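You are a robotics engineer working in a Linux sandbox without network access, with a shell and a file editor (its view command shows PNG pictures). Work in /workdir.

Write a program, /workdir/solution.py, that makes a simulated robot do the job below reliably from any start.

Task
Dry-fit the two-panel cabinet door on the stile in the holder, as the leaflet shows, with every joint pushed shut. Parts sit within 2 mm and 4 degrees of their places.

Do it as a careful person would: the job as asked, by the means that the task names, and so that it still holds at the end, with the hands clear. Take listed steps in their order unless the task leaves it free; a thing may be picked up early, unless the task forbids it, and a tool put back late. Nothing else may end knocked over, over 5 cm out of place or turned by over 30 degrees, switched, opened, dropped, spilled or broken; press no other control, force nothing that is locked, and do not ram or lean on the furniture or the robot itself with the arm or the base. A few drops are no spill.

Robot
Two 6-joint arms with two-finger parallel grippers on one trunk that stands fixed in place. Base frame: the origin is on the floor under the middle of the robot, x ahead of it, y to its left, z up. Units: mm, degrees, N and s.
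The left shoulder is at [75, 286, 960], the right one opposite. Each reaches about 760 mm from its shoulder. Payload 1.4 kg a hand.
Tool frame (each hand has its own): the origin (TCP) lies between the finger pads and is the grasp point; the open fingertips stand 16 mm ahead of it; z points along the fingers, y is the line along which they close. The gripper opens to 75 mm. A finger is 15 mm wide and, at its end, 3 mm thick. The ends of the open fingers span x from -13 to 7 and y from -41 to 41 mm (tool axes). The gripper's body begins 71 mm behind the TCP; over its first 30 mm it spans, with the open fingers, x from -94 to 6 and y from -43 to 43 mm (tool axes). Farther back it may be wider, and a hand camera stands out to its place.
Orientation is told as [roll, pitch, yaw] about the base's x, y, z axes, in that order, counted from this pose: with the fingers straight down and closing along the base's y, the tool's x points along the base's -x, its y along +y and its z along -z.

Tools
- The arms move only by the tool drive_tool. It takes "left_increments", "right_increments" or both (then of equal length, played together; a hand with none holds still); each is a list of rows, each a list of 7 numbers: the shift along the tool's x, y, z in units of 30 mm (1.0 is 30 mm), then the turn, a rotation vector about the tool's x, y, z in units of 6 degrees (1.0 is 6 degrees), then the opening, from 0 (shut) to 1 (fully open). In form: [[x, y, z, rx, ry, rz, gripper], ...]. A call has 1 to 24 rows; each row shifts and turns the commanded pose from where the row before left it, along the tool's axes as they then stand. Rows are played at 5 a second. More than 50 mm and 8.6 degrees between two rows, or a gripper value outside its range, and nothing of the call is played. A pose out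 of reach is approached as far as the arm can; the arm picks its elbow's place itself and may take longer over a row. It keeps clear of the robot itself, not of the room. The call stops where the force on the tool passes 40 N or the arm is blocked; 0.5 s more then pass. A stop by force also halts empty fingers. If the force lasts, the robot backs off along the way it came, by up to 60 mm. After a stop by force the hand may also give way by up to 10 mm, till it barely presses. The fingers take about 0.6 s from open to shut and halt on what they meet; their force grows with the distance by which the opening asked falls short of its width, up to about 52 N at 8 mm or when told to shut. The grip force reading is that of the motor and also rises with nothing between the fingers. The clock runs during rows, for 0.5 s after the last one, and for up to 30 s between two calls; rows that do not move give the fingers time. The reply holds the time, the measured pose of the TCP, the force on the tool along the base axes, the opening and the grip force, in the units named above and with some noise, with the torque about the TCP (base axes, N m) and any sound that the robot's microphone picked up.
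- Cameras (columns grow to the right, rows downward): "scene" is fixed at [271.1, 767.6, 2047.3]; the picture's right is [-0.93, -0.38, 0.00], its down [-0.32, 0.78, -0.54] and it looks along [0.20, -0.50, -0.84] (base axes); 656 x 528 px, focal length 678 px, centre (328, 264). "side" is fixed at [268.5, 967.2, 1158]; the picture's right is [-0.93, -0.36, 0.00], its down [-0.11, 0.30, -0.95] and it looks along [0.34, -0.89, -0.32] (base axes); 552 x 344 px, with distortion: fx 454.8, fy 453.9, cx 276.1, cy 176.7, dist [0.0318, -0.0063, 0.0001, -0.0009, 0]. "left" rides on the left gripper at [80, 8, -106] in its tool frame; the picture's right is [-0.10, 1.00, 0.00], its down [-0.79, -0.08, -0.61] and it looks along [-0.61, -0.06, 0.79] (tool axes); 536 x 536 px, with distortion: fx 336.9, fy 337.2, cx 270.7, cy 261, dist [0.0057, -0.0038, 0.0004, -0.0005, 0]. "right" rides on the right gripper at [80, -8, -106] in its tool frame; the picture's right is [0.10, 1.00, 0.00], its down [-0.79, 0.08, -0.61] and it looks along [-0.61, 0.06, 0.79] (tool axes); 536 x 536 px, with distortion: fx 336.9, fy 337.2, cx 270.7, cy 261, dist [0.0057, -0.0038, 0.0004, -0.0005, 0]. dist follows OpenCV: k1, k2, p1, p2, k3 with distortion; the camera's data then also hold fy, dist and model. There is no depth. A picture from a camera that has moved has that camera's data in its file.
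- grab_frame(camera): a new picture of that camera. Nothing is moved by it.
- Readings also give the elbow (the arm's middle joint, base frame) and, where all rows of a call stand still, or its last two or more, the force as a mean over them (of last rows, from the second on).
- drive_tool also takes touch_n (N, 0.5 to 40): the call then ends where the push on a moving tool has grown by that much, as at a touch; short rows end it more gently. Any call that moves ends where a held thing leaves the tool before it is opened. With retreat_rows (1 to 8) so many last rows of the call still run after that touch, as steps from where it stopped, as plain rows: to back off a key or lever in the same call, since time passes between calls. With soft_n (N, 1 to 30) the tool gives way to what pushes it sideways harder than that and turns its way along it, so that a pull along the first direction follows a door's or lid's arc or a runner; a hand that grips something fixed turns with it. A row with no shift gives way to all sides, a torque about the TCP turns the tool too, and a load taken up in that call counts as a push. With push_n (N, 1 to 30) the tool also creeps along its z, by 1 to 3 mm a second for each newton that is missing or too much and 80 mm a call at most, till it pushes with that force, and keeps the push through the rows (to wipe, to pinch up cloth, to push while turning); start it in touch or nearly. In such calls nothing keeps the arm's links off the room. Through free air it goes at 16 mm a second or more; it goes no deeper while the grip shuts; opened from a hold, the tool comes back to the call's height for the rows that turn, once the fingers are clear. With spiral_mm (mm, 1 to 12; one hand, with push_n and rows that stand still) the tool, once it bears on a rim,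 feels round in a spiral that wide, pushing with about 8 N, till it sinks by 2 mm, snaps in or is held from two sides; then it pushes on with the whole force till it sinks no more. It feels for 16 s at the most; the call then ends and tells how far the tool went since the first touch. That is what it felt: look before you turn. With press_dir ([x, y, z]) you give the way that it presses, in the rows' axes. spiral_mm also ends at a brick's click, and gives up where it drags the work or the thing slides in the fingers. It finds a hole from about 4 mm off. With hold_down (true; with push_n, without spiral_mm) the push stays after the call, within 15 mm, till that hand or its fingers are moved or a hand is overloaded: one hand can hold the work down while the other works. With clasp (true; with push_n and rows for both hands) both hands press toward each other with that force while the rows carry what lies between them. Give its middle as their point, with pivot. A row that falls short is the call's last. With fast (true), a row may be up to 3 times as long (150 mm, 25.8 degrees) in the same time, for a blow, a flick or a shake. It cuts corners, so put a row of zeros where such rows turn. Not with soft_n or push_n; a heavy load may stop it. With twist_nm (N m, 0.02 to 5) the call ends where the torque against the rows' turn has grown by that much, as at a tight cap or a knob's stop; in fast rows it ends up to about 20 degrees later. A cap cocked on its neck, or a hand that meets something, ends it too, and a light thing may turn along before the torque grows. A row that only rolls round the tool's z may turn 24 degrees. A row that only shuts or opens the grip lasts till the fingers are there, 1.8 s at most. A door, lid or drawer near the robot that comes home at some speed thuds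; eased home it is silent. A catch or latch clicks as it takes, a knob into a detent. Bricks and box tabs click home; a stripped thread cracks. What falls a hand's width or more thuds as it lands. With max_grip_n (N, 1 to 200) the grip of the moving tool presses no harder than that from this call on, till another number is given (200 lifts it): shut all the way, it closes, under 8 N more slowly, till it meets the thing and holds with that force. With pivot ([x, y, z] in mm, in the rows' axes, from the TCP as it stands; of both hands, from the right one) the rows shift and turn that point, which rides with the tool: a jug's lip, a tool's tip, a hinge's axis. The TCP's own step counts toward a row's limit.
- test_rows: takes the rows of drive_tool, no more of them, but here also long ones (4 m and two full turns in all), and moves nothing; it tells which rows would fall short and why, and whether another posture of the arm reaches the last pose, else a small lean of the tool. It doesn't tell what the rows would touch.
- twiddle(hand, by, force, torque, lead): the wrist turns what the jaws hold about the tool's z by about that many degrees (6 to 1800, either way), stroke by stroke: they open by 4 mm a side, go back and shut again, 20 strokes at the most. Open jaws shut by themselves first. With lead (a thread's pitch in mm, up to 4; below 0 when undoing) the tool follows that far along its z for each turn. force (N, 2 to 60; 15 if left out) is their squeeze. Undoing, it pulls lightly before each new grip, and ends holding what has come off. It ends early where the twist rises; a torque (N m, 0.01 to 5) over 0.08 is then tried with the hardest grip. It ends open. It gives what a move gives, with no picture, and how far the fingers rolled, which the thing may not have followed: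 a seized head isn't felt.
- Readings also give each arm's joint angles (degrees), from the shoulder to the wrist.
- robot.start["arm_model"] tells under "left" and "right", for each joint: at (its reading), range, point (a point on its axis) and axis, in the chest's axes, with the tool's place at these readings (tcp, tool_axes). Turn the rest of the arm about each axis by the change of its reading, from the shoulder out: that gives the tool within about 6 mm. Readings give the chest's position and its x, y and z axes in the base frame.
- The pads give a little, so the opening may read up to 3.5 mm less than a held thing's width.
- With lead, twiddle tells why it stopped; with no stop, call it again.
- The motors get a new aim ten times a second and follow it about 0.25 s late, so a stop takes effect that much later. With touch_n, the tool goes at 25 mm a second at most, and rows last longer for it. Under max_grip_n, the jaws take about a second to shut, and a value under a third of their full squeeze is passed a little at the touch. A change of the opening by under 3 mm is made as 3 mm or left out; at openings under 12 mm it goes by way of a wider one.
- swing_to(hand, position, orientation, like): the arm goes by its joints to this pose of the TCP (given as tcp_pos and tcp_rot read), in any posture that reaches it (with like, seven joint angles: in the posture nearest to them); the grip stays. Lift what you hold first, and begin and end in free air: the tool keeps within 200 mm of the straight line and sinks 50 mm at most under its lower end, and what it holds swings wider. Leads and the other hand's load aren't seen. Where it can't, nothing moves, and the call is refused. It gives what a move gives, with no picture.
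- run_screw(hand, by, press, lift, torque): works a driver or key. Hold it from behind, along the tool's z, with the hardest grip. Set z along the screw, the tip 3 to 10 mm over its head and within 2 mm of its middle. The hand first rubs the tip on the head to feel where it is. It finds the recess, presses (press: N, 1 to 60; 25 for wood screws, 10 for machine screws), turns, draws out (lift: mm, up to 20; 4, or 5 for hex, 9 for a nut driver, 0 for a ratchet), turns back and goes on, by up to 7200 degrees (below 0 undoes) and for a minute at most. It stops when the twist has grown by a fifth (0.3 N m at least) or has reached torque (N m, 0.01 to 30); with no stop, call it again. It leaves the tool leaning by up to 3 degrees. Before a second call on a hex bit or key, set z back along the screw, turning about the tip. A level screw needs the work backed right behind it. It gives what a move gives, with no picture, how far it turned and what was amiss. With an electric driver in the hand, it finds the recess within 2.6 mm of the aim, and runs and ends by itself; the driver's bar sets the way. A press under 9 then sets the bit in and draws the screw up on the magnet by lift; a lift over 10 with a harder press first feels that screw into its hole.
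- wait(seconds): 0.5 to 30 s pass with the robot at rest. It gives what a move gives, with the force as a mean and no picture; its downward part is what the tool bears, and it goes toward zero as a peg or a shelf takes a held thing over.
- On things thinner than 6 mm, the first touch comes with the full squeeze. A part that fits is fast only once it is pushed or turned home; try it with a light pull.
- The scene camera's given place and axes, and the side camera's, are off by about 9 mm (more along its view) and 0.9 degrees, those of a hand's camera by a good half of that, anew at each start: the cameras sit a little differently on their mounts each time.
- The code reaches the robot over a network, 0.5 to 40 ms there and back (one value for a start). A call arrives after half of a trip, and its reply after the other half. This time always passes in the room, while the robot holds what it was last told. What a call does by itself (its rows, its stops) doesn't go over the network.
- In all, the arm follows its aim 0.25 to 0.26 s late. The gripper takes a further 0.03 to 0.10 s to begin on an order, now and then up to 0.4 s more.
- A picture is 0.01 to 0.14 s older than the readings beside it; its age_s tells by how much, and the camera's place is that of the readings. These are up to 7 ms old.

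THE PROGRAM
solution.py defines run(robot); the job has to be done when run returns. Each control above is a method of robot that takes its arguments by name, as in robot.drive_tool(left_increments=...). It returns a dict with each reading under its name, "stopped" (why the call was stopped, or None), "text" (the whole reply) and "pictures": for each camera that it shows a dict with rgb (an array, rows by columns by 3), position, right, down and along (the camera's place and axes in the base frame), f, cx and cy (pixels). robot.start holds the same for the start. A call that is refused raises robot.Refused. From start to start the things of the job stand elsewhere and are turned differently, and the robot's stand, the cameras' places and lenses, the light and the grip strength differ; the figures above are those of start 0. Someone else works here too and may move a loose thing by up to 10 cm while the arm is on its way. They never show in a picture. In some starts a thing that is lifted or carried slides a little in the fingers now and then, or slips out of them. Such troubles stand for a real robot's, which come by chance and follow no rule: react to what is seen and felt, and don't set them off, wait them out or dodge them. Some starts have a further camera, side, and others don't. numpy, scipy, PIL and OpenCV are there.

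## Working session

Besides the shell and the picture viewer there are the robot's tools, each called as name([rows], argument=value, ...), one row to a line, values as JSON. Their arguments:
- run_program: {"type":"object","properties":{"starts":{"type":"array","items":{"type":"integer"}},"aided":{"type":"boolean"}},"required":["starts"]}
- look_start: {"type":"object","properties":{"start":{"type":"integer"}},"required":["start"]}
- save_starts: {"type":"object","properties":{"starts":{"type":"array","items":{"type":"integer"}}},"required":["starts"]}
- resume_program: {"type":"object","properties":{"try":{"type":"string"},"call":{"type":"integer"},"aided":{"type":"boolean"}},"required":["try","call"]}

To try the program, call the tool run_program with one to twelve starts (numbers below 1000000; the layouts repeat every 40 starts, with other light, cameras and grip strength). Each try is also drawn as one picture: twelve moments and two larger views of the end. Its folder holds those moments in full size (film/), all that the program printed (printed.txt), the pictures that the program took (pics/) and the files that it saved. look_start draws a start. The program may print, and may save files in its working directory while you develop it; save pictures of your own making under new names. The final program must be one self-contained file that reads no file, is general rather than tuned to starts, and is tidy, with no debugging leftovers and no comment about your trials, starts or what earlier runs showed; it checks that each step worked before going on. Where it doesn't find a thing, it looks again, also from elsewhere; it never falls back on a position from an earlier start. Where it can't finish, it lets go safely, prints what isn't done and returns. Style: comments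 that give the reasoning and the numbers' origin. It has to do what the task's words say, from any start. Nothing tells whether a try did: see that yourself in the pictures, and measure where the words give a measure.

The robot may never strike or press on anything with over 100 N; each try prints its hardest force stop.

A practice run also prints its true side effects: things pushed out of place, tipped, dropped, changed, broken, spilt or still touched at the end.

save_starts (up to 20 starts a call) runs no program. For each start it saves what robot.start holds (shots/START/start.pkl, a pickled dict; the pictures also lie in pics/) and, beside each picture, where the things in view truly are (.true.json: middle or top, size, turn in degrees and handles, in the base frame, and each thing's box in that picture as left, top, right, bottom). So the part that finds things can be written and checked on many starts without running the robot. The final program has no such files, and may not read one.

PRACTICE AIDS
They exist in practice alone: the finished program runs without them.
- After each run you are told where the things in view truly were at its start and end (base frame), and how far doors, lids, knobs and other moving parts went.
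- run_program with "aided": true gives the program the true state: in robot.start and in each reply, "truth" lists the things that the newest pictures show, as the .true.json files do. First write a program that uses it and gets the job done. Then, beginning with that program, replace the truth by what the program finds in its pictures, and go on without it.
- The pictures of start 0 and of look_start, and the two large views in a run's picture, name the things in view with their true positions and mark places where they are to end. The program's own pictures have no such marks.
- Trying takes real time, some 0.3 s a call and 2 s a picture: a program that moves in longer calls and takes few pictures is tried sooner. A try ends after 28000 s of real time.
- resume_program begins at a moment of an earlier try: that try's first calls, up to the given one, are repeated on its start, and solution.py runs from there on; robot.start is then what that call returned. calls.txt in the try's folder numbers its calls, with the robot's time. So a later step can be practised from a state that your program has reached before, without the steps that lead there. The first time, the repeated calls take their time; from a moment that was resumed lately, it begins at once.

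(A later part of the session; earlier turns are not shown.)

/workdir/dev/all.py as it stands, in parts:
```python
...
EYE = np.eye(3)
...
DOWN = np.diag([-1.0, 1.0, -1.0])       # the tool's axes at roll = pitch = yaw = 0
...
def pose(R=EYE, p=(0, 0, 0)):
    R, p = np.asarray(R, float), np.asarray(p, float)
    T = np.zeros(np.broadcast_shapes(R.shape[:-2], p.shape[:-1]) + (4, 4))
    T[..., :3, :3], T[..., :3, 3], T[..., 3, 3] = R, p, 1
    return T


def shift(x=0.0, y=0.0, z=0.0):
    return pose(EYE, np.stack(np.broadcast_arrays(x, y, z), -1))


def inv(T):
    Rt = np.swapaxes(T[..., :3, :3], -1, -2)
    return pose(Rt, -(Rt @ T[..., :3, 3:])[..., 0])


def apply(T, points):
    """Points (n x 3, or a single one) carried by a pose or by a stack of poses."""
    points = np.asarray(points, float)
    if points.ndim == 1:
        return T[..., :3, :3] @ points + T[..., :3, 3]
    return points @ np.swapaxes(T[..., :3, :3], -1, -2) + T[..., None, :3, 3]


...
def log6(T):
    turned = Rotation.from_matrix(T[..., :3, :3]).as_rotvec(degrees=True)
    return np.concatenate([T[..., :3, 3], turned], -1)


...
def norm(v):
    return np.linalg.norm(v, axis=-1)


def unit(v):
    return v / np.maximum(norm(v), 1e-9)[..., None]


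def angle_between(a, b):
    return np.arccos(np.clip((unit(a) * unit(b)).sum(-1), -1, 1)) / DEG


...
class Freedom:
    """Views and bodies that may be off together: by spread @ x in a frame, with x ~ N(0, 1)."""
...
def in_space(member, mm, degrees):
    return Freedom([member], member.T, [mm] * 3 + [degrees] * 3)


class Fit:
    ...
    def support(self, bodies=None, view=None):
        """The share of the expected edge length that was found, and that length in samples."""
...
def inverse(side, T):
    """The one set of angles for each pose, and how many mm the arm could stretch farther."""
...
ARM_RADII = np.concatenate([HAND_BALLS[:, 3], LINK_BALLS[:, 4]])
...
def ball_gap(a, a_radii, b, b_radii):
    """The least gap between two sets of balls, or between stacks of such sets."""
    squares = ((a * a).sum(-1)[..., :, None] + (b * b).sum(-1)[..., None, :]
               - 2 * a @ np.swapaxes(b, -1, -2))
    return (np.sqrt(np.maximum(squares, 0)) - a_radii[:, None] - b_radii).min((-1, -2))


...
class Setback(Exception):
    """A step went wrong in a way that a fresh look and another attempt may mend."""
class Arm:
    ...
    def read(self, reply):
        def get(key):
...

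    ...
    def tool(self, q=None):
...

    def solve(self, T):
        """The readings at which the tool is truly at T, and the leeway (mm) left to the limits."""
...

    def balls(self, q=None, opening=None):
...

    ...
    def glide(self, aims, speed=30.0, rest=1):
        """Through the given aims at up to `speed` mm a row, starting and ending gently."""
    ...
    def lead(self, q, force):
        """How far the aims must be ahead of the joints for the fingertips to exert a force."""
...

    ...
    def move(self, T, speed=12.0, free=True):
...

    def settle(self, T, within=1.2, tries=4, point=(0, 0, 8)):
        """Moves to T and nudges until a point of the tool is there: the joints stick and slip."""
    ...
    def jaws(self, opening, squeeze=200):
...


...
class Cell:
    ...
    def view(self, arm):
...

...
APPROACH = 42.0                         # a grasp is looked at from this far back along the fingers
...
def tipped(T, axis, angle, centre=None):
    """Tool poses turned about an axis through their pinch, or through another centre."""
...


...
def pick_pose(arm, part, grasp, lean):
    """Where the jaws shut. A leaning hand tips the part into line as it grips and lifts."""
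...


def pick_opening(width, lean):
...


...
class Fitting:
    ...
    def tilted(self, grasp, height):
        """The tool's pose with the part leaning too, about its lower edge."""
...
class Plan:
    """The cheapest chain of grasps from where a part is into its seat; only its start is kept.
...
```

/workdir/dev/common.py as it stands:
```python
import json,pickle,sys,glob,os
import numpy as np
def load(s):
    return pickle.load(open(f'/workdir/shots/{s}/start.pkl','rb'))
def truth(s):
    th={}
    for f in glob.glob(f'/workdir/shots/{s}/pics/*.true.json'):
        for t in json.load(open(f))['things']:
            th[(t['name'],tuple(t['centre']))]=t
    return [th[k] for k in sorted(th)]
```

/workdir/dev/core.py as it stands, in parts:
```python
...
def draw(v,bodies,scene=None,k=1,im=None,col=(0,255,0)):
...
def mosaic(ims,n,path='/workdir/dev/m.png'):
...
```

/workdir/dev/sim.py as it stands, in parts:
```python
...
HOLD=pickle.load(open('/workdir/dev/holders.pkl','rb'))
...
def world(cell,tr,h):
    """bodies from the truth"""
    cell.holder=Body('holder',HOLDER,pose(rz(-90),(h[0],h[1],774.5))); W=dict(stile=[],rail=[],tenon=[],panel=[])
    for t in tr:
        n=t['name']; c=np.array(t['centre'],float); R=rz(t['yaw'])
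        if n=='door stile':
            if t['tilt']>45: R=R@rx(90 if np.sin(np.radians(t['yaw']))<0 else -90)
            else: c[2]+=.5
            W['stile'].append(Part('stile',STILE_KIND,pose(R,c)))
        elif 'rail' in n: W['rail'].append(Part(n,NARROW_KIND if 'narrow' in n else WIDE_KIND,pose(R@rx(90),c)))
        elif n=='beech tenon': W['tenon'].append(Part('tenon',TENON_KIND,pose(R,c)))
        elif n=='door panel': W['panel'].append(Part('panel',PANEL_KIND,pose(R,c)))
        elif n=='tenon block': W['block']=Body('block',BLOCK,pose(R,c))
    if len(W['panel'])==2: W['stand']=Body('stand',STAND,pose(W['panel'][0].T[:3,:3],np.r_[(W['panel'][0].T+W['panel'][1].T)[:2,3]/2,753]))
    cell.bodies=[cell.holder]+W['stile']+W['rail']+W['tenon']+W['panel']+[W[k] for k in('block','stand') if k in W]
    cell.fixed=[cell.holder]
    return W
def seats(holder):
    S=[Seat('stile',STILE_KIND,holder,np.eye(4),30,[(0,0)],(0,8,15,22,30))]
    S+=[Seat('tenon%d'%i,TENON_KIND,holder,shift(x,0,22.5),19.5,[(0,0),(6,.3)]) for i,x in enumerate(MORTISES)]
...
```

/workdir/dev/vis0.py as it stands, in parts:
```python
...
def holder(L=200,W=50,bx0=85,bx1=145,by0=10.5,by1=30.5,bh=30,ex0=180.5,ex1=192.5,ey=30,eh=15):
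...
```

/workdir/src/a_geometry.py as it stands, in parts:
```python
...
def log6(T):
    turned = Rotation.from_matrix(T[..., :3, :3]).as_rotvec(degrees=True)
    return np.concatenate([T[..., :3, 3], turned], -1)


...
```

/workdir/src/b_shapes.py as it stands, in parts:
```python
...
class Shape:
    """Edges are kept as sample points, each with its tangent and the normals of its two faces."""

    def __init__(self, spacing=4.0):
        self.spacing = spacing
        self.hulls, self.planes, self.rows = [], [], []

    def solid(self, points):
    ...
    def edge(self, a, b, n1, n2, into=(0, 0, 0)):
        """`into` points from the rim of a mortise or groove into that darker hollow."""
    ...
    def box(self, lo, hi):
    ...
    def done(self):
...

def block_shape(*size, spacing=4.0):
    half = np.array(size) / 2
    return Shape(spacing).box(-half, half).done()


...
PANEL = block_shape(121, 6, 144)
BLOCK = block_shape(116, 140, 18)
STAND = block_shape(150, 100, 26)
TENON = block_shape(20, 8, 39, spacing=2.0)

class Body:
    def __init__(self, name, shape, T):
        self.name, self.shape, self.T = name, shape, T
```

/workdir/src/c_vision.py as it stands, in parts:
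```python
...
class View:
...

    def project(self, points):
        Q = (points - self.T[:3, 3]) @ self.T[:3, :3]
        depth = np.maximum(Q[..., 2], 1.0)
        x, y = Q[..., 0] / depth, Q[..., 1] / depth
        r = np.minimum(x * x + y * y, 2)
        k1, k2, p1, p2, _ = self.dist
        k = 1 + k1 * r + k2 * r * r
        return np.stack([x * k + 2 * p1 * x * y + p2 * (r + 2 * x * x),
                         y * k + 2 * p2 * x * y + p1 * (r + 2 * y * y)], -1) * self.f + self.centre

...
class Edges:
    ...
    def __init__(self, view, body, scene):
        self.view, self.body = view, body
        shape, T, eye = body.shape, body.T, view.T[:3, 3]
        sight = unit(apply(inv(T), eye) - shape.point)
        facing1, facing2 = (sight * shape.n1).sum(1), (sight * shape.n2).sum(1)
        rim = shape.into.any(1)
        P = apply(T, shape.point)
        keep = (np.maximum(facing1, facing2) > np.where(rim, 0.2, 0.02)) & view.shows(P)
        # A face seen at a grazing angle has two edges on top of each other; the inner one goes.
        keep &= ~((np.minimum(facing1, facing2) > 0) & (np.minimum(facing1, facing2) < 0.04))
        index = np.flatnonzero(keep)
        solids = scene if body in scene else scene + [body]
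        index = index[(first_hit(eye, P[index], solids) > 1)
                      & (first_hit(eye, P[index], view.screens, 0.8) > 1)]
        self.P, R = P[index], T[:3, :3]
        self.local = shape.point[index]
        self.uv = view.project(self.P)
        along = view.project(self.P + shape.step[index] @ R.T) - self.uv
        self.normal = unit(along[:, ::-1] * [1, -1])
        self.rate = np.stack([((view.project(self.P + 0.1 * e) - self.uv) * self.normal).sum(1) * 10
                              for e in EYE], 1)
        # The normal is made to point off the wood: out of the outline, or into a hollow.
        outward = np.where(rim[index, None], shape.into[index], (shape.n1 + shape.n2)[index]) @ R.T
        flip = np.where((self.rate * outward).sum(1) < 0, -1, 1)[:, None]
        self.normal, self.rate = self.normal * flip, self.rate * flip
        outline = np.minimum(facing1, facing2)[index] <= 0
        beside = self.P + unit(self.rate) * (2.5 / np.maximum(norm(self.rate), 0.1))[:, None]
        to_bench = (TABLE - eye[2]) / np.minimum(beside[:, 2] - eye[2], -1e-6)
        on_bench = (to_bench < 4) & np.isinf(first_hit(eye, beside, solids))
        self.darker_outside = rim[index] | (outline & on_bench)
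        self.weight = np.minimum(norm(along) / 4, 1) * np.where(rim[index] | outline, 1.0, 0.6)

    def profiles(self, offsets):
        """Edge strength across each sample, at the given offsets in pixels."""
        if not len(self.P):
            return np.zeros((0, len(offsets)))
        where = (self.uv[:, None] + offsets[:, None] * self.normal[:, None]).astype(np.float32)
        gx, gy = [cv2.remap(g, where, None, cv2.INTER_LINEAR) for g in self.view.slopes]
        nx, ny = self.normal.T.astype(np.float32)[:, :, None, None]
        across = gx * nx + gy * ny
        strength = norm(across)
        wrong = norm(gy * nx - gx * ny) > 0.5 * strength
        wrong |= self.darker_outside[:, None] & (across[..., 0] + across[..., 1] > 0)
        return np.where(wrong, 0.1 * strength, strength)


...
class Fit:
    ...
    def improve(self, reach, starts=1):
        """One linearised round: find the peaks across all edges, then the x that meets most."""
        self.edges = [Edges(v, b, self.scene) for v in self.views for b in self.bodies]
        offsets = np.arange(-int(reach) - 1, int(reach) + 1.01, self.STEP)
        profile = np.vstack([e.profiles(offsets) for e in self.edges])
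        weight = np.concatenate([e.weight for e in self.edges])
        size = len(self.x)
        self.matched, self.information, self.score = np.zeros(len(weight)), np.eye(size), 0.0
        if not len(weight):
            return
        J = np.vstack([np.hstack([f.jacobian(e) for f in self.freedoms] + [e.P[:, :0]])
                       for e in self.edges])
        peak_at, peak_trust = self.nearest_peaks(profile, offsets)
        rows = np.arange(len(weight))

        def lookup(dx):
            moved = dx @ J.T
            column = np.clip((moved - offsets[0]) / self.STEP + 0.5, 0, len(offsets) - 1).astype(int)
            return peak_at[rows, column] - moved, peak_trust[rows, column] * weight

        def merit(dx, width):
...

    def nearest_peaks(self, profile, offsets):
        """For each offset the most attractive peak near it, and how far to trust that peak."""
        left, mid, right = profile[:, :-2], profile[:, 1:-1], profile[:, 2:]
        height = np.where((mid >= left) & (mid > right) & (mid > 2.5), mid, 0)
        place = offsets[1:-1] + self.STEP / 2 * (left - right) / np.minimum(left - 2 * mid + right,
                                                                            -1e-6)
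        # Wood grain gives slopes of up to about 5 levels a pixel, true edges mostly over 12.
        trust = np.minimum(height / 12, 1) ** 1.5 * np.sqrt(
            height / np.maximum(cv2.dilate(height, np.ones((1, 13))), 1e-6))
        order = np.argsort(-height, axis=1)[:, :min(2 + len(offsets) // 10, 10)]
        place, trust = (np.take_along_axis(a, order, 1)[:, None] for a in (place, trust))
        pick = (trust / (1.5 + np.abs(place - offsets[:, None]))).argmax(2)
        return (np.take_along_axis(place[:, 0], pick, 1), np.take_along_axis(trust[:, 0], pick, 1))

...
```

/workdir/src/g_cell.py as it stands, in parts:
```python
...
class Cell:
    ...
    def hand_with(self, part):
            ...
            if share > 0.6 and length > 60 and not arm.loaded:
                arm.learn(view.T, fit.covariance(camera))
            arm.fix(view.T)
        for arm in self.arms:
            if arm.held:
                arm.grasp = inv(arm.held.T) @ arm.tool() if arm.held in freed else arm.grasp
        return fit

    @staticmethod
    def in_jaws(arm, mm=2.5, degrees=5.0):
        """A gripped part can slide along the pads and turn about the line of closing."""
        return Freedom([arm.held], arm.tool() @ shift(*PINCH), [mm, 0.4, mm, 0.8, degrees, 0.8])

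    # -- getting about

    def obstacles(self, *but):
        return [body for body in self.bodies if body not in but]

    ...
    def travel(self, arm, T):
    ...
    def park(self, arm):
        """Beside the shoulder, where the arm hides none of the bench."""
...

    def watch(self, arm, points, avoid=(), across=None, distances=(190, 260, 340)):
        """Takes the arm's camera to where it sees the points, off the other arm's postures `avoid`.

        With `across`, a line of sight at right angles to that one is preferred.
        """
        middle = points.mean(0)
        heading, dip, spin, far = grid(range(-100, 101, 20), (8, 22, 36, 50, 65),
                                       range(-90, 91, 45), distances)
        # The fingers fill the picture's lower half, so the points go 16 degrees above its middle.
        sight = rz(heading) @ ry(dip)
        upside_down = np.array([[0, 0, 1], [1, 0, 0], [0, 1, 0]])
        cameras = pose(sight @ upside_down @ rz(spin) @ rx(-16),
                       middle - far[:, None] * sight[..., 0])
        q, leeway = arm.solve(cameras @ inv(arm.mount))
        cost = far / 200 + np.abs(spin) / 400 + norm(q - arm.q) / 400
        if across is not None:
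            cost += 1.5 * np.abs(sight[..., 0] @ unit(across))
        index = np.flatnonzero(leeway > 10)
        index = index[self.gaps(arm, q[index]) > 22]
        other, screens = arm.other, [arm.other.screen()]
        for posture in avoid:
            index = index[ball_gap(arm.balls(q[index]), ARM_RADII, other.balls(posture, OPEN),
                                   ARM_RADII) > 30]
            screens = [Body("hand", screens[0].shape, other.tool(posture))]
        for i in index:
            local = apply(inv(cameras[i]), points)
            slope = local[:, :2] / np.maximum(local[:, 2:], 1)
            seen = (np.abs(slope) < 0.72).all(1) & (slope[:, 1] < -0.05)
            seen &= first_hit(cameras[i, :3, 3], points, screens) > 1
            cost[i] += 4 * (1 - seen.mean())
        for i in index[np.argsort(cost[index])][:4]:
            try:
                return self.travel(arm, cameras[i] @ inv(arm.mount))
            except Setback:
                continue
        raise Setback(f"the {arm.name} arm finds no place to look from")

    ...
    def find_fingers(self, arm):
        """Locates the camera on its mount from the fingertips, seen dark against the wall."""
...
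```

```bash
cd /workdir; python - <<'E'
s=open('src/g_cell.py').read()
s=s.replace('''    def watch(self, arm, points, avoid=(), across=None, distances=(190, 260, 340)):''','''    def watch(self, arm, points, avoid=(), across=None, fresh=()):''')
s=s.replace('''        With `across`, a line of sight at right angles to that one is preferred.
''','''        A line of sight at right angles to `across` is preferred, and a posture unlike the
        postures `fresh`.
''').replace("range(-90, 91, 45), distances)","range(-90, 91, 45), (190, 260, 340))")
s=s.replace('''        index = np.flatnonzero(leeway > 10)
''','''        for posture in fresh:
            cost += 3 * np.exp(-(norm(q - posture) / 60) ** 2)
        index = np.flatnonzero(leeway > 10)
''').replace('''                                   ARM_RADII) > 30]''','''                                   ARM_RADII) > 30]''')
s=s.replace('''            cost[i] += 4 * (1 - seen.mean())''','''            cost[i] += 5 * (1 - seen.mean())''')
open('src/g_cell.py','w').write(s)
E
cat > src/i_skills.py <<'E'


# ---------------------------------------------------------------------------
# Taking a part, and passing it from hand to hand
# ---------------------------------------------------------------------------

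def clamp(arm, part, width):
    """Shuts the jaws and, if they close on the part, notes how it must now lie between them."""
    before = part.T
    arm.jaws(0)
    grasp = inv(before) @ arm.tool()
    closing = grasp[:3, 1]
    axis = EYE[np.abs(closing).argmax()] * np.sign(closing[np.abs(closing).argmax()])
    grasp = tipped(grasp, unit(np.cross(closing, axis)), angle_between(closing, axis))
    grasp[:3, 3] -= axis * (axis @ grasp[:3, 3])
    return grasp


def close_in(cell, arm, goal, freedom):
    """Brings the open jaws round a part in two stages, each after a look."""
    for stop, mm, reach in ((APPROACH / 2, 8, 30), (0, 2, 10)):
        if not cell.look([arm], [freedom(mm)], reach).found:
            raise Setback("the part is not where it was")
        off = log6(inv(goal()) @ arm.tool())[:3]
        if norm(off[:2]) > 3:
            arm.move(goal() @ shift(z=off[2]))
        arm.settle(goal() @ shift(z=-stop))


def take(cell, plan, part):
    arm, grasp = plan.arm, plan.grasp

    def goal():
        return pick_pose(arm, part, grasp.T, plan.lean)

    cell.park(arm.other)
    arm.jaws(pick_opening(grasp.width, plan.lean))
    cell.travel(arm, goal() @ shift(z=-APPROACH))
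    close_in(cell, arm, goal, lambda mm: cell.resting(part, mm))
    arm.grasp = clamp(arm, part, grasp.width)
    arm.held, part.carrier = part, None
    arm.move(shift(z=part.kind.lift) @ goal(), free=False)
    if abs(arm.width - grasp.width + 1) > 3.5:
        raise Setback("the jaws did not close on the part")
    cell.look([arm], [cell.in_jaws(arm)], 20)


def hand_over(cell, plan, part):
    giver, taker, taken = plan.arm, plan.arm.other, plan.taken
    if ball_gap(giver.balls(giver.solve(plan.meeting @ giver.grasp)[0]), ARM_RADII,
                taker.balls(), ARM_RADII) < 60:
        cell.park(taker)
    cell.travel(giver, plan.meeting @ giver.grasp)
    taker.jaws(pick_opening(taken.width, 0) - 4)
    cell.travel(taker, part.T @ taken.T @ shift(z=-APPROACH))

    def goal():
        return part.T @ taken.T

    close_in(cell, taker, goal, lambda mm: in_space(part, mm, mm / 2))
    grasp = clamp(taker, part, taken.width)
    if abs(taker.width - taken.width + 1) > 3.5:
        raise Setback("the jaws did not close on the part")
    width = giver.width
    taker.held, taker.grasp, giver.held = part, grasp, None
    giver.jaws(width + 16)
    giver.move(giver.tool() @ shift(z=-APPROACH))
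    cell.look([taker], [cell.in_jaws(taker)], 20)
E
python - <<'E'
s=open('src/g_cell.py').read()
s=s.replace('''    @staticmethod
    def in_jaws(''','''    def resting(self, body, mm):
        """A loose thing can slide on the bench; so can a tray, with all that stands in it."""
        tray = body.carrier or body
        members = [other for other in self.bodies if tray in (other, other.carrier)]
        return Freedom(members, pose(EYE, tray.T[:3, 3]), [mm, mm, 0.4, 0.3, 0.3, mm / 3])

    @staticmethod
    def in_jaws(''')
open('src/g_cell.py','w').write(s)
s=open('src/b_shapes.py').read()
s=s.replace('''        self.name, self.shape, self.T = name, shape, T
''','''        self.name, self.shape, self.T = name, shape, T
        self.carrier = None             # the block or stand that it stands in
''')
open('src/b_shapes.py','w').write(s)
s=open('dev/sim.py').read()
s=s.replace("    cell.fixed=[cell.holder]\n","    cell.fixed=[cell.holder]\n    for p in W['tenon']: p.carrier=W.get('block')\n    for p in W['panel']: p.carrier=W.get('stand')\n")
open('dev/sim.py','w').write(s)
E
cat > dev/hook.py <<'E'
"""development logging: overlays of every look, trace of every call"""
from sim import *
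import core
LOG=open('trace.txt','w'); N=[0,0]
def say(*a): print(f'[{N[1]}]',*a,file=LOG,flush=True)
_look=Cell.look
def look(self,arms,freedoms=(),reach=12,views=None,**k):
    t=time.time(); before={b:b.T for b in self.bodies}
    fit=_look(self,arms,freedoms,reach,views,**k); N[0]+=1
    mosaic([draw(v,fit.bodies,self.bodies) for v in fit.views],len(fit.views),f'L{N[0]:03d}.jpg')
    say(f'look L{N[0]:03d}',[a.name for a in arms],fit.found,'sup %.2f/%d'%fit.support(),*['| %s %.2f/%d'%(f.members[0].name,*fit.support(f.members))+' '+str(f.spread@f.x) for f in freedoms],'cam',*[f.spread@f.x for f in fit.freedoms[len(freedoms):]],'%.1fs'%(time.time()-t))
    return fit
Cell.look=look
class Spy:
    def __init__(s,robot): s.r=robot; s.start=robot.start; s.Refused=robot.Refused; s.truth=None
    def __getattr__(s,n):
        def f(**k):
            r=getattr(s.r,n)(**k); N[1]+=1
            if r.get('truth'): s.truth=r['truth']
            extra=[l for l in r['text'].split('\n') if l and not l.startswith(('clock','left_','right_','chest'))] if n!='grab_frame' else ''
            if extra: say(n,extra)
            return r
        return f
def true(cell,name):
    return [(t['centre'],t['yaw'],t['tilt']) for t in cell.robot.truth or [] if name in t['name']]
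def begin(robot,n):
    cell=Cell(Spy(robot)); h=HOLD[n%40][1]; h=np.round((h[:2]-[-3,-10])/50)*50+[-3,-10]; W=world(cell,truth(n%40),h)
    for a in cell.arms:
        T=pose(DOWN,(225,500*a.side,1040)); r=cell.robot.swing_to(hand=a.name,position=T[:3,3].tolist(),orientation=[0,0,0]); a.aim=inverse(a.side,T)[0]; a.read(r)
    cell.fixed=[cell.holder]+[p for p in W['stile'] if norm(p.T[:3,3]-cell.holder.T[:3,3])<3]
    for a in cell.arms:
        cell.find_fingers(a); say(a.name,'mount',log6(a.mount)); seen=[]
        for k in range(5):
            cell.watch(a,apply(cell.holder.T,[(x,0,0) for x in (-150,-50,50,150)]),fresh=seen); seen.append(a.q)
            cell.look([a],[],70 if not a.sightings else 30)
        say(a.name,a.error); cell.park(a)
    return cell,W
def stash(cell,*more):
    r=cell.robot
    for o in [cell]+cell.arms: o.robot=None
    pickle.dump((cell,*more),open(f'state{N[1]}.pkl','wb'))
    for o in [cell]+cell.arms: o.robot=r
E
cat > solution.py <<'E'
import os; os.environ['OMP_NUM_THREADS']='1'
import sys; sys.path.insert(0,'/workdir/dev')
from hook import *
def run(robot):
    n=int(os.getcwd().split('start')[-1]); cell,W=begin(robot,n); S=seats(cell.holder)
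    for seat in S[1:4]:
        part=min((p for p in W['tenon'] if p.carrier),key=lambda p:p.T[0,3])
        while True:
            P=Plan(cell,part,seat); say('plan',P.cost,P.arm.name,log6(P.grasp.T),P.way)
            if not cell.hand_with(part): take(cell,P,part); say('taken',P.arm.width,true(cell,'tenon'),true(cell,'block'))
            elif P.way: break
            else: hand_over(cell,P,part)
        arm,way=P.arm,P.way
        T=way.tilted(arm.grasp,seat.entry+12); q=arm.solve(T)[0]
        cell.watch(arm.other,apply(seat.T,[(x,0,z) for x in(-15,15) for z in(0,30)]),avoid=[q],across=(T@arm.mount)[:3,2])
        cell.travel(arm,T)
        err=lambda:log6(inv(seat.T@way.flip)@part.T)*1
        tip=lambda:part.T[:3,3]-19.5*part.T[:3,2]*np.sign(part.T[2,2])-seat.T[:3,3]
        for h in (6,3):
            cell.look([arm,arm.other],[cell.in_jaws(arm)],12); say('tip',tip(),err()[3:])
            arm.settle(way.tilted(arm.grasp,seat.entry+h),within=.8); say('  tip',tip())
        cell.look([arm,arm.other],[cell.in_jaws(arm)],8); say('tip',tip(),err()[3:])
        arm.loaded=True
        for h in (-3,-8):
            arm.move(way.tilted(arm.grasp,seat.entry+h),speed=3,free=False); say('down',h,tip(),arm.force)
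        cell.look([arm,arm.other],[cell.in_jaws(arm)],8); say('tip',tip(),err()[3:])
        if tip()[2]<-2:
          for F in (3,6,9,12,16,20,24,28):
            q=arm.solve(way.tilted(arm.grasp,seat.entry+tip()[2]))[0]
            arm.glide([q+arm.sag+arm.lead(q,-Z*F)],speed=5,rest=2); say('F',F,tip(),arm.force)
          cell.look([arm,arm.other],[cell.in_jaws(arm)],12); say('tip',tip(),err()[3:],true(cell,'tenon'))
        arm.glide([arm.q+arm.sag],speed=10); arm.held=None; arm.jaws(36); arm.loaded=False
        arm.move(shift(z=15)@arm.tool()@shift(z=-30)); cell.look([arm,arm.other],[in_space(part,2,2)],12); say('tip',tip(),err()[3:],true(cell,'tenon'))
        cell.fixed.append(part)
E
```

```text
(no output)
```

run_program(starts=[36], aided=true)

```text
start 36: the program crashed; ended at 0 s after 1 calls; force stops 0; side effects: none; picture: runs/009_start36/film.png
truly, at the start (base frame, mm): door stile middle [488.0, -104.0, 750.0], turned -83.0 degrees; narrow rail middle [424.0, 133.0, 750.0], turned -83.0 degrees; wide rail middle [510.0, 212.0, 750.0], turned -90.0 degrees; narrow rail middle [479.0, 326.0, 750.0], turned -65.0 degrees; beech tenon middle [377.0, -353.0, 765.0], turned -86.0 degrees; beech tenon middle [381.0, -419.0, 765.0], turned -86.0 degrees; beech tenon middle [427.0, -350.0, 765.0], turned -86.0 degrees; beech tenon middle [431.0, -415.0, 765.0], turned -86.0 degrees; beech tenon middle [477.0, -346.0, 765.0], turned -86.0 degrees; beech tenon middle [481.0, -412.0, 765.0], turned -86.0 degrees; door panel middle [697.0, -314.0, 818.0], turned -77.0 degrees; door panel middle [751.0, -301.0, 818.0], turned -77.0 degrees; door stile middle [597.0, -110.0, 774.0], turned -90.0 degrees; tenon block middle [429.0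, -382.0, 749.0], turned -86.0 degrees
truly, at the end (base frame, mm): door stile middle [488.0, -104.0, 750.0], turned -83.0 degrees; narrow rail middle [424.0, 133.0, 750.0], turned -83.0 degrees; wide rail middle [510.0, 212.0, 750.0], turned -90.0 degrees; narrow rail middle [479.0, 326.0, 750.0], turned -65.0 degrees; beech tenon middle [377.0, -353.0, 765.0], turned -86.0 degrees; beech tenon middle [381.0, -419.0, 765.0], turned -86.0 degrees; beech tenon middle [427.0, -350.0, 765.0], turned -86.0 degrees; beech tenon middle [431.0, -415.0, 765.0], turned -86.0 degrees; beech tenon middle [477.0, -346.0, 765.0], turned -86.0 degrees; beech tenon middle [481.0, -412.0, 765.0], turned -86.0 degrees; door panel middle [697.0, -314.0, 818.0], turned -77.0 degrees; door panel middle [751.0, -301.0, 818.0], turned -77.0 degrees; door stile middle [597.0, -110.0, 774.0], turned -90.0 degrees; tenon block middle [429.0, -382.0, 749.0], turned -86.0 degrees
Traceback (most recent call last):
  File "solution.py", line 5, in run
    n=int(os.getcwd().split('start')[-1]); cell,W=begin(robot,n); S=seats(cell.holder)
                                                  ~~~~~^^^^^^^^^
  File "/workdir/dev/hook.py", line 29, in begin
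    T=pose(DOWN,(225,500*a.side,1040)); r=cell.robot.swing_to(hand=a.name,position=T[:3,3].tolist(),orientation=[0,0,0]); a.aim=inverse(a.side,T)[0]; a.read(r)
                                          ~~~~~~~~~~~~~~~~~~~^^^^^^^^^^^^^^^^^^^^^^^^^^^^^^^^^^^^^^^^^^^^^^^^^^^^^^^^^^^
  File "/workdir/dev/hook.py", line 18, in f
    r=getattr(s.r,n)(**k); N[1]+=1
Refused: it found no way there; nothing moved
```

```bash
cd /workdir; cut -c1-260 $(ls -d runs/* | tail -1)/trace.txt
```

```text
(no output)
```

run_program(starts=[36], aided=true)

```text
start 36: the program crashed; ended at 20 s after 11 calls; force stops 0; side effects: none; picture: runs/010_start36/film.png
truly, at the start (base frame, mm): door stile middle [488.0, -104.0, 750.0], turned -83.0 degrees; narrow rail middle [424.0, 133.0, 750.0], turned -83.0 degrees; wide rail middle [510.0, 212.0, 750.0], turned -90.0 degrees; narrow rail middle [479.0, 326.0, 750.0], turned -65.0 degrees; beech tenon middle [377.0, -353.0, 765.0], turned -86.0 degrees; beech tenon middle [381.0, -419.0, 765.0], turned -86.0 degrees; beech tenon middle [427.0, -350.0, 765.0], turned -86.0 degrees; beech tenon middle [431.0, -415.0, 765.0], turned -86.0 degrees; beech tenon middle [477.0, -346.0, 765.0], turned -86.0 degrees; beech tenon middle [481.0, -412.0, 765.0], turned -86.0 degrees; door panel middle [697.0, -314.0, 818.0], turned -77.0 degrees; door panel middle [751.0, -301.0, 818.0], turned -77.0 degrees; door stile middle [597.0, -110.0, 774.0], turned -90.0 degrees; tenon block middle [429.0, -382.0, 749.0], turned -86.0 degrees
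truly, at the end (base frame, mm): door stile middle [488.0, -104.0, 750.0], turned -83.0 degrees; narrow rail middle [424.0, 133.0, 750.0], turned -83.0 degrees; wide rail middle [510.0, 212.0, 750.0], turned -90.0 degrees; narrow rail middle [479.0, 326.0, 750.0], turned -65.0 degrees; beech tenon middle [377.0, -353.0, 765.0], turned -86.0 degrees; beech tenon middle [381.0, -419.0, 765.0], turned -86.0 degrees; beech tenon middle [427.0, -350.0, 765.0], turned -86.0 degrees; beech tenon middle [431.0, -415.0, 765.0], turned -86.0 degrees; beech tenon middle [477.0, -346.0, 765.0], turned -86.0 degrees; beech tenon middle [481.0, -412.0, 765.0], turned -86.0 degrees; door panel middle [697.0, -314.0, 818.0], turned -77.0 degrees; door panel middle [751.0, -301.0, 818.0], turned -77.0 degrees; door stile middle [597.0, -110.0, 774.0], turned -90.0 degrees; leaflet middle [760.0, 175.0, 873.0], turned -91.0 degrees; panel stand middle [727.0, -307.0, 753.0], turned -77.0 degrees; tenon block middle [429.0, -382.0, 749.0], turned -86.0 degrees
Traceback (most recent call last):
  File "solution.py", line 5, in run
    n=int(os.getcwd().split('start')[-1]); cell,W=begin(robot,n); S=seats(cell.holder)
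                                                  ~~~~~^^^^^^^^^
  File "/workdir/dev/hook.py", line 36, in begin
    cell.look([a],[],70 if not a.sightings else 30)
    ~~~~~~~~~^^^^^^^^^^^^^^^^^^^^^^^^^^^^^^^^^^^^^^
  File "/workdir/dev/hook.py", line 9, in look
    fit=_look(self,arms,freedoms,reach,views,**k); N[0]+=1
  File "/workdir/dev/all.py", line 947, in look
    arm.learn(view.T, fit.covariance(camera))
    ~~~~~~~~~^^^^^^^^^^^^^^^^^^^^^^^^^^^^^^^^
  File "/workdir/dev/all.py", line 708, in learn
    J = ((misses(self.error + np.diag(0.01 * DOUBT)) - miss) / 0.01).reshape(18, -1).T
          ~~~~~~^^^^^^^^^^^^^^^^^^^^^^^^^^^^^^^^^^^^
  File "/workdir/dev/all.py", line 703, in misses
    off = log6(inv(self.model(q, error[..., None, :]) @ self.mount) @ seen)
                   ~~~~~~~~~~^^^^^^^^^^^^^^^^^^^^^^^^
  File "/workdir/dev/all.py", line 665, in model
    return (exp6(error[..., 6:12]) @ forward(self.side, q + error[..., :6])
            ~~~~^^^^^^^^^^^^^^^^^^
  File "/workdir/dev/all.py", line 74, in exp6
    return pose(Rotation.from_rotvec(v[..., 3:], degrees=True).as_matrix(), v[..., :3])
                ~~~~~~~~~~~~~~~~~~~~^^^^^^^^^^^^^^^^^^^^^^^^^^
  File "scipy/spatial/transform/_rotation.pyx", line 1280, in scipy.spatial.transform._rotation.Rotation.from_rotvec
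ValueError: Expected `rot_vec` to have shape (3,) or (N, 3), got (18, 1, 3)
```

```bash
cd /workdir; cut -c1-260 $(ls -d runs/* | tail -1)/trace.txt
```

```text
[3] drive_tool ["left joints allow a turn about the tool's z of: [70.0, -20.0]"]
[4] drive_tool ["right joints allow a turn about the tool's z of: [10.0, -70.0]"]
[5] drive_tool ["left joints allow a turn about the tool's z of: [110.0, -120.0]"]
[6] drive_tool ["left joints allow a turn about the tool's z of: [110.0, -120.0]"]
[8] drive_tool ["left joints allow a turn about the tool's z of: [110.0, -120.0]"]
[9] left mount [  86.6    7.4 -112.7  -28.2  -31.4   91.4]
[10] drive_tool ["left joints allow a turn about the tool's z of: [100.0, -140.0]"]
```

```bash
cd /workdir; python - <<'E'
s=open('src/a_geometry.py').read()
s=s.replace('''    return pose(Rotation.from_rotvec(v[..., 3:], degrees=True).as_matrix(), v[..., :3])''','''    R = Rotation.from_rotvec(v[..., 3:].reshape(-1, 3), degrees=True).as_matrix()
    return pose(R.reshape(v.shape[:-1] + (3, 3)), v[..., :3])''')
s=s.replace('''    turned = Rotation.from_matrix(T[..., :3, :3]).as_rotvec(degrees=True)
    return np.concatenate([T[..., :3, 3], turned], -1)''','''    turned = Rotation.from_matrix(T[..., :3, :3].reshape(-1, 3, 3)).as_rotvec(degrees=True)
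    return np.concatenate([T[..., :3, 3], turned.reshape(T.shape[:-2] + (3,))], -1)''')
open('src/a_geometry.py','w').write(s)
s=open('dev/hook.py').read()
s=s.replace("'right_','chest')","'right_','chest','left joints','right joints')")
s+='''
def guarded(f):
    def run(robot):
        import traceback
        try: f(robot)
        except Exception: say(traceback.format_exc()[-900:]); print('EXC')
    return run
'''
open('dev/hook.py','w').write(s)
E
sed -i 's/^def run/@guarded\ndef run/' solution.py; cat > tr <<'E'
#!/bin/bash
# tr [start] : newest trace
d=$(ls -d /workdir/runs/*start$1* | tail -1); cat $d/trace.txt | sed 's/  */ /g; s/\[ /[/g; s/ \]/]/g' | cut -c1-${W:-240}
E
chmod +x tr; mv tr trc
```

```text
(no output)
```

run_program(starts=[36], aided=true)

```text
start 36: the program ran to its end; ended at 88 s after 43 calls; force stops 0; side effects: none; picture: runs/011_start36/film.png
truly, at the start (base frame, mm): door stile middle [488.0, -104.0, 750.0], turned -83.0 degrees; narrow rail middle [424.0, 133.0, 750.0], turned -83.0 degrees; wide rail middle [510.0, 212.0, 750.0], turned -90.0 degrees; narrow rail middle [479.0, 326.0, 750.0], turned -65.0 degrees; beech tenon middle [377.0, -353.0, 765.0], turned -86.0 degrees; beech tenon middle [381.0, -419.0, 765.0], turned -86.0 degrees; beech tenon middle [427.0, -350.0, 765.0], turned -86.0 degrees; beech tenon middle [431.0, -415.0, 765.0], turned -86.0 degrees; beech tenon middle [477.0, -346.0, 765.0], turned -86.0 degrees; beech tenon middle [481.0, -412.0, 765.0], turned -86.0 degrees; door panel middle [697.0, -314.0, 818.0], turned -77.0 degrees; door panel middle [751.0, -301.0, 818.0], turned -77.0 degrees; door stile middle [597.0, -110.0, 774.0], turned -90.0 degrees; tenon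 block middle [429.0, -382.0, 749.0], turned -86.0 degrees
truly, at the end (base frame, mm): door stile middle [488.0, -104.0, 750.0], turned -83.0 degrees; narrow rail middle [424.0, 133.0, 750.0], turned -83.0 degrees; wide rail middle [510.0, 212.0, 750.0], turned -90.0 degrees; narrow rail middle [479.0, 326.0, 750.0], turned -65.0 degrees; beech tenon middle [377.0, -353.0, 765.0], turned -86.0 degrees; beech tenon middle [381.0, -419.0, 765.0], turned -86.0 degrees; beech tenon middle [427.0, -350.0, 765.0], turned -86.0 degrees; beech tenon middle [431.0, -415.0, 765.0], turned -86.0 degrees; beech tenon middle [477.0, -346.0, 765.0], turned -86.0 degrees; beech tenon middle [481.0, -412.0, 765.0], turned -86.0 degrees; door panel middle [697.0, -314.0, 818.0], turned -77.0 degrees; door panel middle [751.0, -301.0, 818.0], turned -77.0 degrees; door stile middle [597.0, -110.0, 774.0], turned -90.0 degrees; tenon block middle [429.0, -382.0, 749.0], turned -86.0 degrees; panel stand middle [727.0, -307.0, 753.0], turned -77.0 degrees
EXC
```

```bash
cd /workdir; ./trc
```

```text
[9] left mount [86.6 7.4 -112.7 -28.2 -31.4 91.4]
[11] look L001 ['left'] True sup 0.78/458 cam [9.2 -3.7 -11.1 6.4 -0.1 -4.6] 1.0s
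[13] look L002 ['left'] True sup 0.80/223 cam [-2.3 -3. 0.6 0.3 -0.5 -0.2] 0.7s
[16] look L003 ['left'] True sup 0.90/473 cam [-0.2 -0.8 2.5 -0.3 0.5 0.5] 0.9s
[18] look L004 ['left'] True sup 0.73/424 cam [0.5 0.4 -0.9 -0. 0.2 -0.5] 0.9s
[20] look L005 ['left'] True sup 0.89/455 cam [0.4 1. 1.7 0.2 -0.4 0.1] 1.0s
[20] left [-0.2 0. -0.2 7. -1. 0.6 21.1 12.5 -5.4 0.5 0.1 -0.1 0.1 0.4 0.3 -0.1 0.4 -0.1]
[27] right mount [80.7 -7.9 -108.3 -30.5 -27.7 80.9]
[29] look L006 ['right'] True sup 0.86/610 cam [-7.3 2.4 -1.8 3.7 1. -3.] 0.9s
[31] look L007 ['right'] True sup 0.87/646 cam [1.8 -3.3 1.1 -0.5 0.2 0.] 0.7s
[34] look L008 ['right'] True sup 0.74/206 cam [0.4 -2.7 0.7 -0.4 -0.8 -0.7] 0.9s
[36] look L009 ['right'] True sup 0.69/271 cam [-1.4 -0.6 1.2 -0.3 0. -0.6] 0.8s
[39] look L010 ['right'] True sup 0.79/372 cam [0.5 -0.4 0.6 0.3 0.1 -0.5] 0.7s
[39] right [0.4 0.8 0.6 2. 1.2 -2.3 16.6 -3.6 3.8 -0.1 -0.4 0.4 1.1 -0.9 -0.8 0.4 0.3 -0.1]
[40] plan 0.49423101169164685 right [0. -6.7 17.2 -100.8 100.8 41.8] <core.Fitting object at 0x7fd534afce50>
[43] look L011 ['right'] False sup 0.57/544 | tenon 0.45/300 [0. 0. 0. 0. 0. 0.] cam [0. 0. 0. 0. 0. 0.] 0.9s
[43] Traceback (most recent call last):
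 File "/workdir/dev/hook.py", line 48, in run
 try: f(robot)
 ~^^^^^^^
 File "solution.py", line 11, in run
 if not cell.hand_with(part): take(cell,P,part); say('taken',P.arm.width,true(cell,'tenon'),true(cell,'block'))
 ~~~~^^^^^^^^^^^^^
 File "/workdir/dev/all.py", line 1355, in take
 close_in(cell, arm, goal, lambda mm: cell.resting(part, mm))
 ~~~~~~~~^^^^^^^^^^^^^^^^^^^^^^^^^^^^^^^^^^^^^^^^^^^^^^^^^^^^
 File "/workdir/dev/all.py", line 1339, in close_in
 raise Setback("the part is not where it was")
core.Setback: the part is not where it was
```

```bash
cd /workdir; wc -l src/*; ls runs/011_start36/pics | tail -4; cd dev; python - <<'E'
from core import *
f=sorted(glob.glob('../runs/011_start36/pics/*right*.png'))[-1]
a=cv2.imread(f); b=cv2.imread('../runs/011_start36/L011.jpg')
mosaic([cv2.resize(a[:400],None,fx=1.8,fy=1.8,interpolation=cv2.INTER_CUBIC),b],2)
E
```

```text
  102 src/a_geometry.py
  132 src/b_shapes.py
  237 src/c_vision.py
  143 src/d_hand.py
  189 src/e_arm.py
   92 src/f_parts.py
  225 src/g_cell.py
  196 src/h_plan.py
   68 src/i_skills.py
 1384 total
049_right.json
049_right.png
054_right.json
054_right.png
```

View /workdir/dev/m.png

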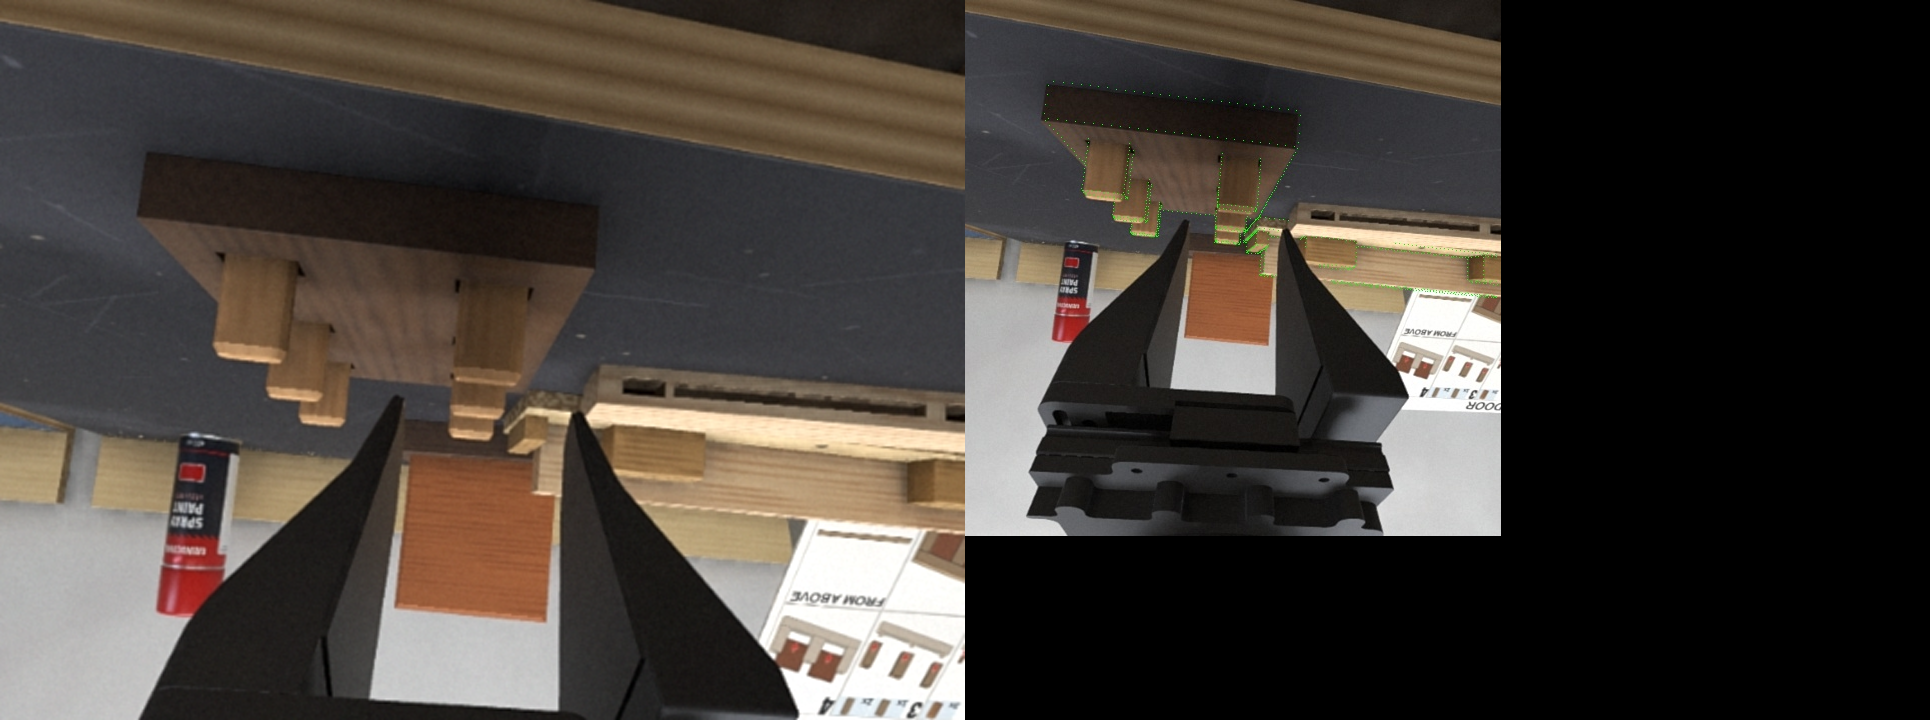

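```bash
cd /workdir/dev; python - <<'E'
from core import *
f=sorted(glob.glob('../runs/011_start36/pics/*right*.png'))[-1]
a=cv2.imread(f); g=lambda a:np.clip(a.astype(float)*1.5,0,255).astype(np.uint8)
L=pickle.load(open('../runs/005_start10/log.pkl','rb'))
mosaic([cv2.resize(g(a[130:250,105:305]),None,fx=6,fy=6,interpolation=cv2.INTER_CUBIC)],1)
E
```

```text
(no output)
```

View /workdir/dev/m.png

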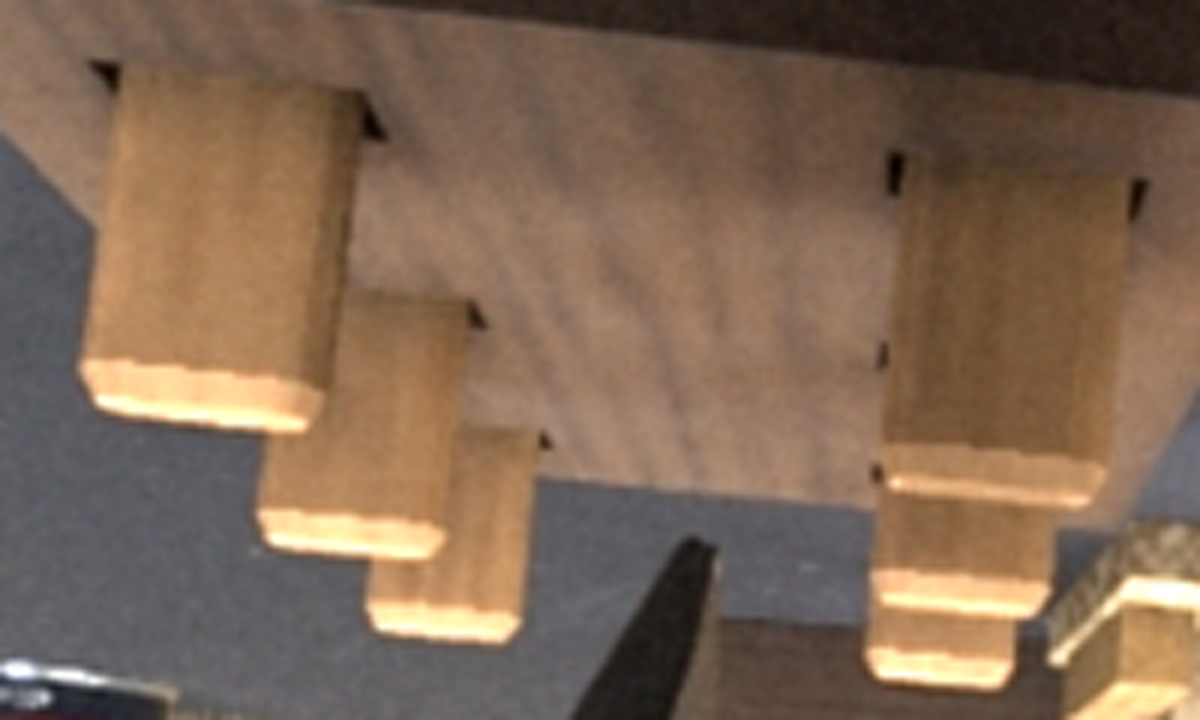

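```bash
cd /workdir; python - <<'E'
s=open('src/b_shapes.py').read()
s=s.replace('''    def __init__(self, spacing=4.0):
        self.spacing = spacing
''','''    def __init__(self, spacing=4.0, pale=True):
        self.spacing, self.pale = spacing, pale         # pale: lighter than the bench
''')
s=s.replace('''def block_shape(*size, spacing=4.0):
    half = np.array(size) / 2
    return Shape(spacing).box(-half, half).done()
''','''def tenon_shape():
    """20 x 8 x 39 mm, of eight-sided section, tapering by 1.3 mm toward both ends."""
    def ring(w, t, bevel, z):
        half = [(w, t - bevel), (w - bevel, t), (bevel - w, t), (-w, t - bevel)]
        return np.array([(s * x, s * y, z) for s in (1, -1) for x, y in half])

    rings = [ring(8.7, 2.8, 1.6, -19.5), ring(10, 4, 2.3, -16.8), ring(10, 4, 2.3, 16.8),
             ring(8.7, 2.8, 1.6, 19.5)]
    faces = [unit(np.cross(np.roll(a, -1, 0) - a, b - a)) for a, b in zip(rings, rings[1:])]
    faces = [np.tile(-Z, (8, 1)), *faces, np.tile(Z, (8, 1))]
    shape = Shape(2.0).solid(np.vstack(rings))
    for k, i in itertools.product(range(4), range(8)):
        shape.edge(rings[k][i], rings[k][(i + 1) % 8], faces[k][i], faces[k + 1][i])
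        if k < 3:
            shape.edge(rings[k][i], rings[k + 1][i], faces[k + 1][i - 1], faces[k + 1][i])
    return shape.done()


def block_shape(*size, pale=True):
    half = np.array(size) / 2
    return Shape(pale=pale).box(-half, half).done()
''').replace("BLOCK = block_shape(116, 140, 18)","BLOCK = block_shape(116, 140, 18, pale=False)").replace("STAND = block_shape(150, 100, 26)","STAND = block_shape(150, 100, 26, pale=False)").replace("TENON = block_shape(20, 8, 39, spacing=2.0)","TENON = tenon_shape()")
open('src/b_shapes.py','w').write(s)
s=open('src/c_vision.py').read()
s=s.replace('''
    def project(self''','''        # In the shade all contrasts shrink with the brightness.
        self.gain = 180 / (30 + np.minimum(cv2.blur(self.channels[..., 0], (7, 7)), 170))

    def project(self''')
s=s.replace('''        # A face seen at a grazing angle has two edges on top of each other; the inner one goes.
        keep &= ~((np.minimum(facing1, facing2) > 0) & (np.minimum(facing1, facing2) < 0.04))
''','''        # An edge within the outline goes if it is blunt, or if a face beside it is seen edge on.
        blunt = ((shape.n1 * shape.n2).sum(1) > 0.2) & (norm(shape.n1 - shape.n2) > 0.1)
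        least = np.minimum(facing1, facing2)
        keep &= (least <= 0) | ((least > 0.04) & ~blunt)
''').replace("outline = np.minimum(facing1, facing2)[index] <= 0","outline = least[index] <= 0")
s=s.replace("rim[index] | (outline & on_bench)","rim[index] | (outline & on_bench & shape.pale)")
s=s.replace('''        """Edge strength across each sample, at the given offsets in pixels."""
        if not len(self.P):
            return np.zeros((0, len(offsets)))''','''        """Edge strength across each sample at the given offsets in pixels, and the gain there."""
        if not len(self.P):
            return np.zeros((2, 0, len(offsets)))''')
s=s.replace('''        return np.where(wrong, 0.1 * strength, strength)''','''        return np.array([np.where(wrong, 0.1 * strength, strength),
                         cv2.remap(self.view.gain, where, None, cv2.INTER_NEAREST)])''')
s=s.replace("profile = np.vstack([e.profiles(offsets) for e in self.edges])","profile, gain = np.concatenate([e.profiles(offsets) for e in self.edges], 1)")
s=s.replace("self.nearest_peaks(profile, offsets)","self.nearest_peaks(profile, gain, offsets)").replace("def nearest_peaks(self, profile, offsets)","def nearest_peaks(self, profile, gain, offsets)")
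s=s.replace("height = np.where((mid >= left) & (mid > right) & (mid > 2.5), mid, 0)","height = np.where((mid >= left) & (mid > right) & (mid > 2), mid * gain[:, 1:-1], 0)")
open('src/c_vision.py','w').write(s)
s=open('dev/hook.py').read()
s=s.replace("*['| %s %.2f/%d'%(f.members[0].name,*fit.support(f.members))+' '+str(f.spread@f.x) for f in freedoms],'cam',*[f.spread@f.x for f in fit.freedoms[len(freedoms):]],","*['| %s %.2f/%d'%(f.members[0].name,*fit.support(f.members))+' '+str(f.spread@f.x) for f in freedoms],'cam %.1f/%.1f'%tuple(np.max([norm((f.spread@f.x).reshape(2,3)) for f in fit.freedoms[len(freedoms):]],0)),")
open('dev/hook.py','w').write(s)
E
```

```text
(no output)
```

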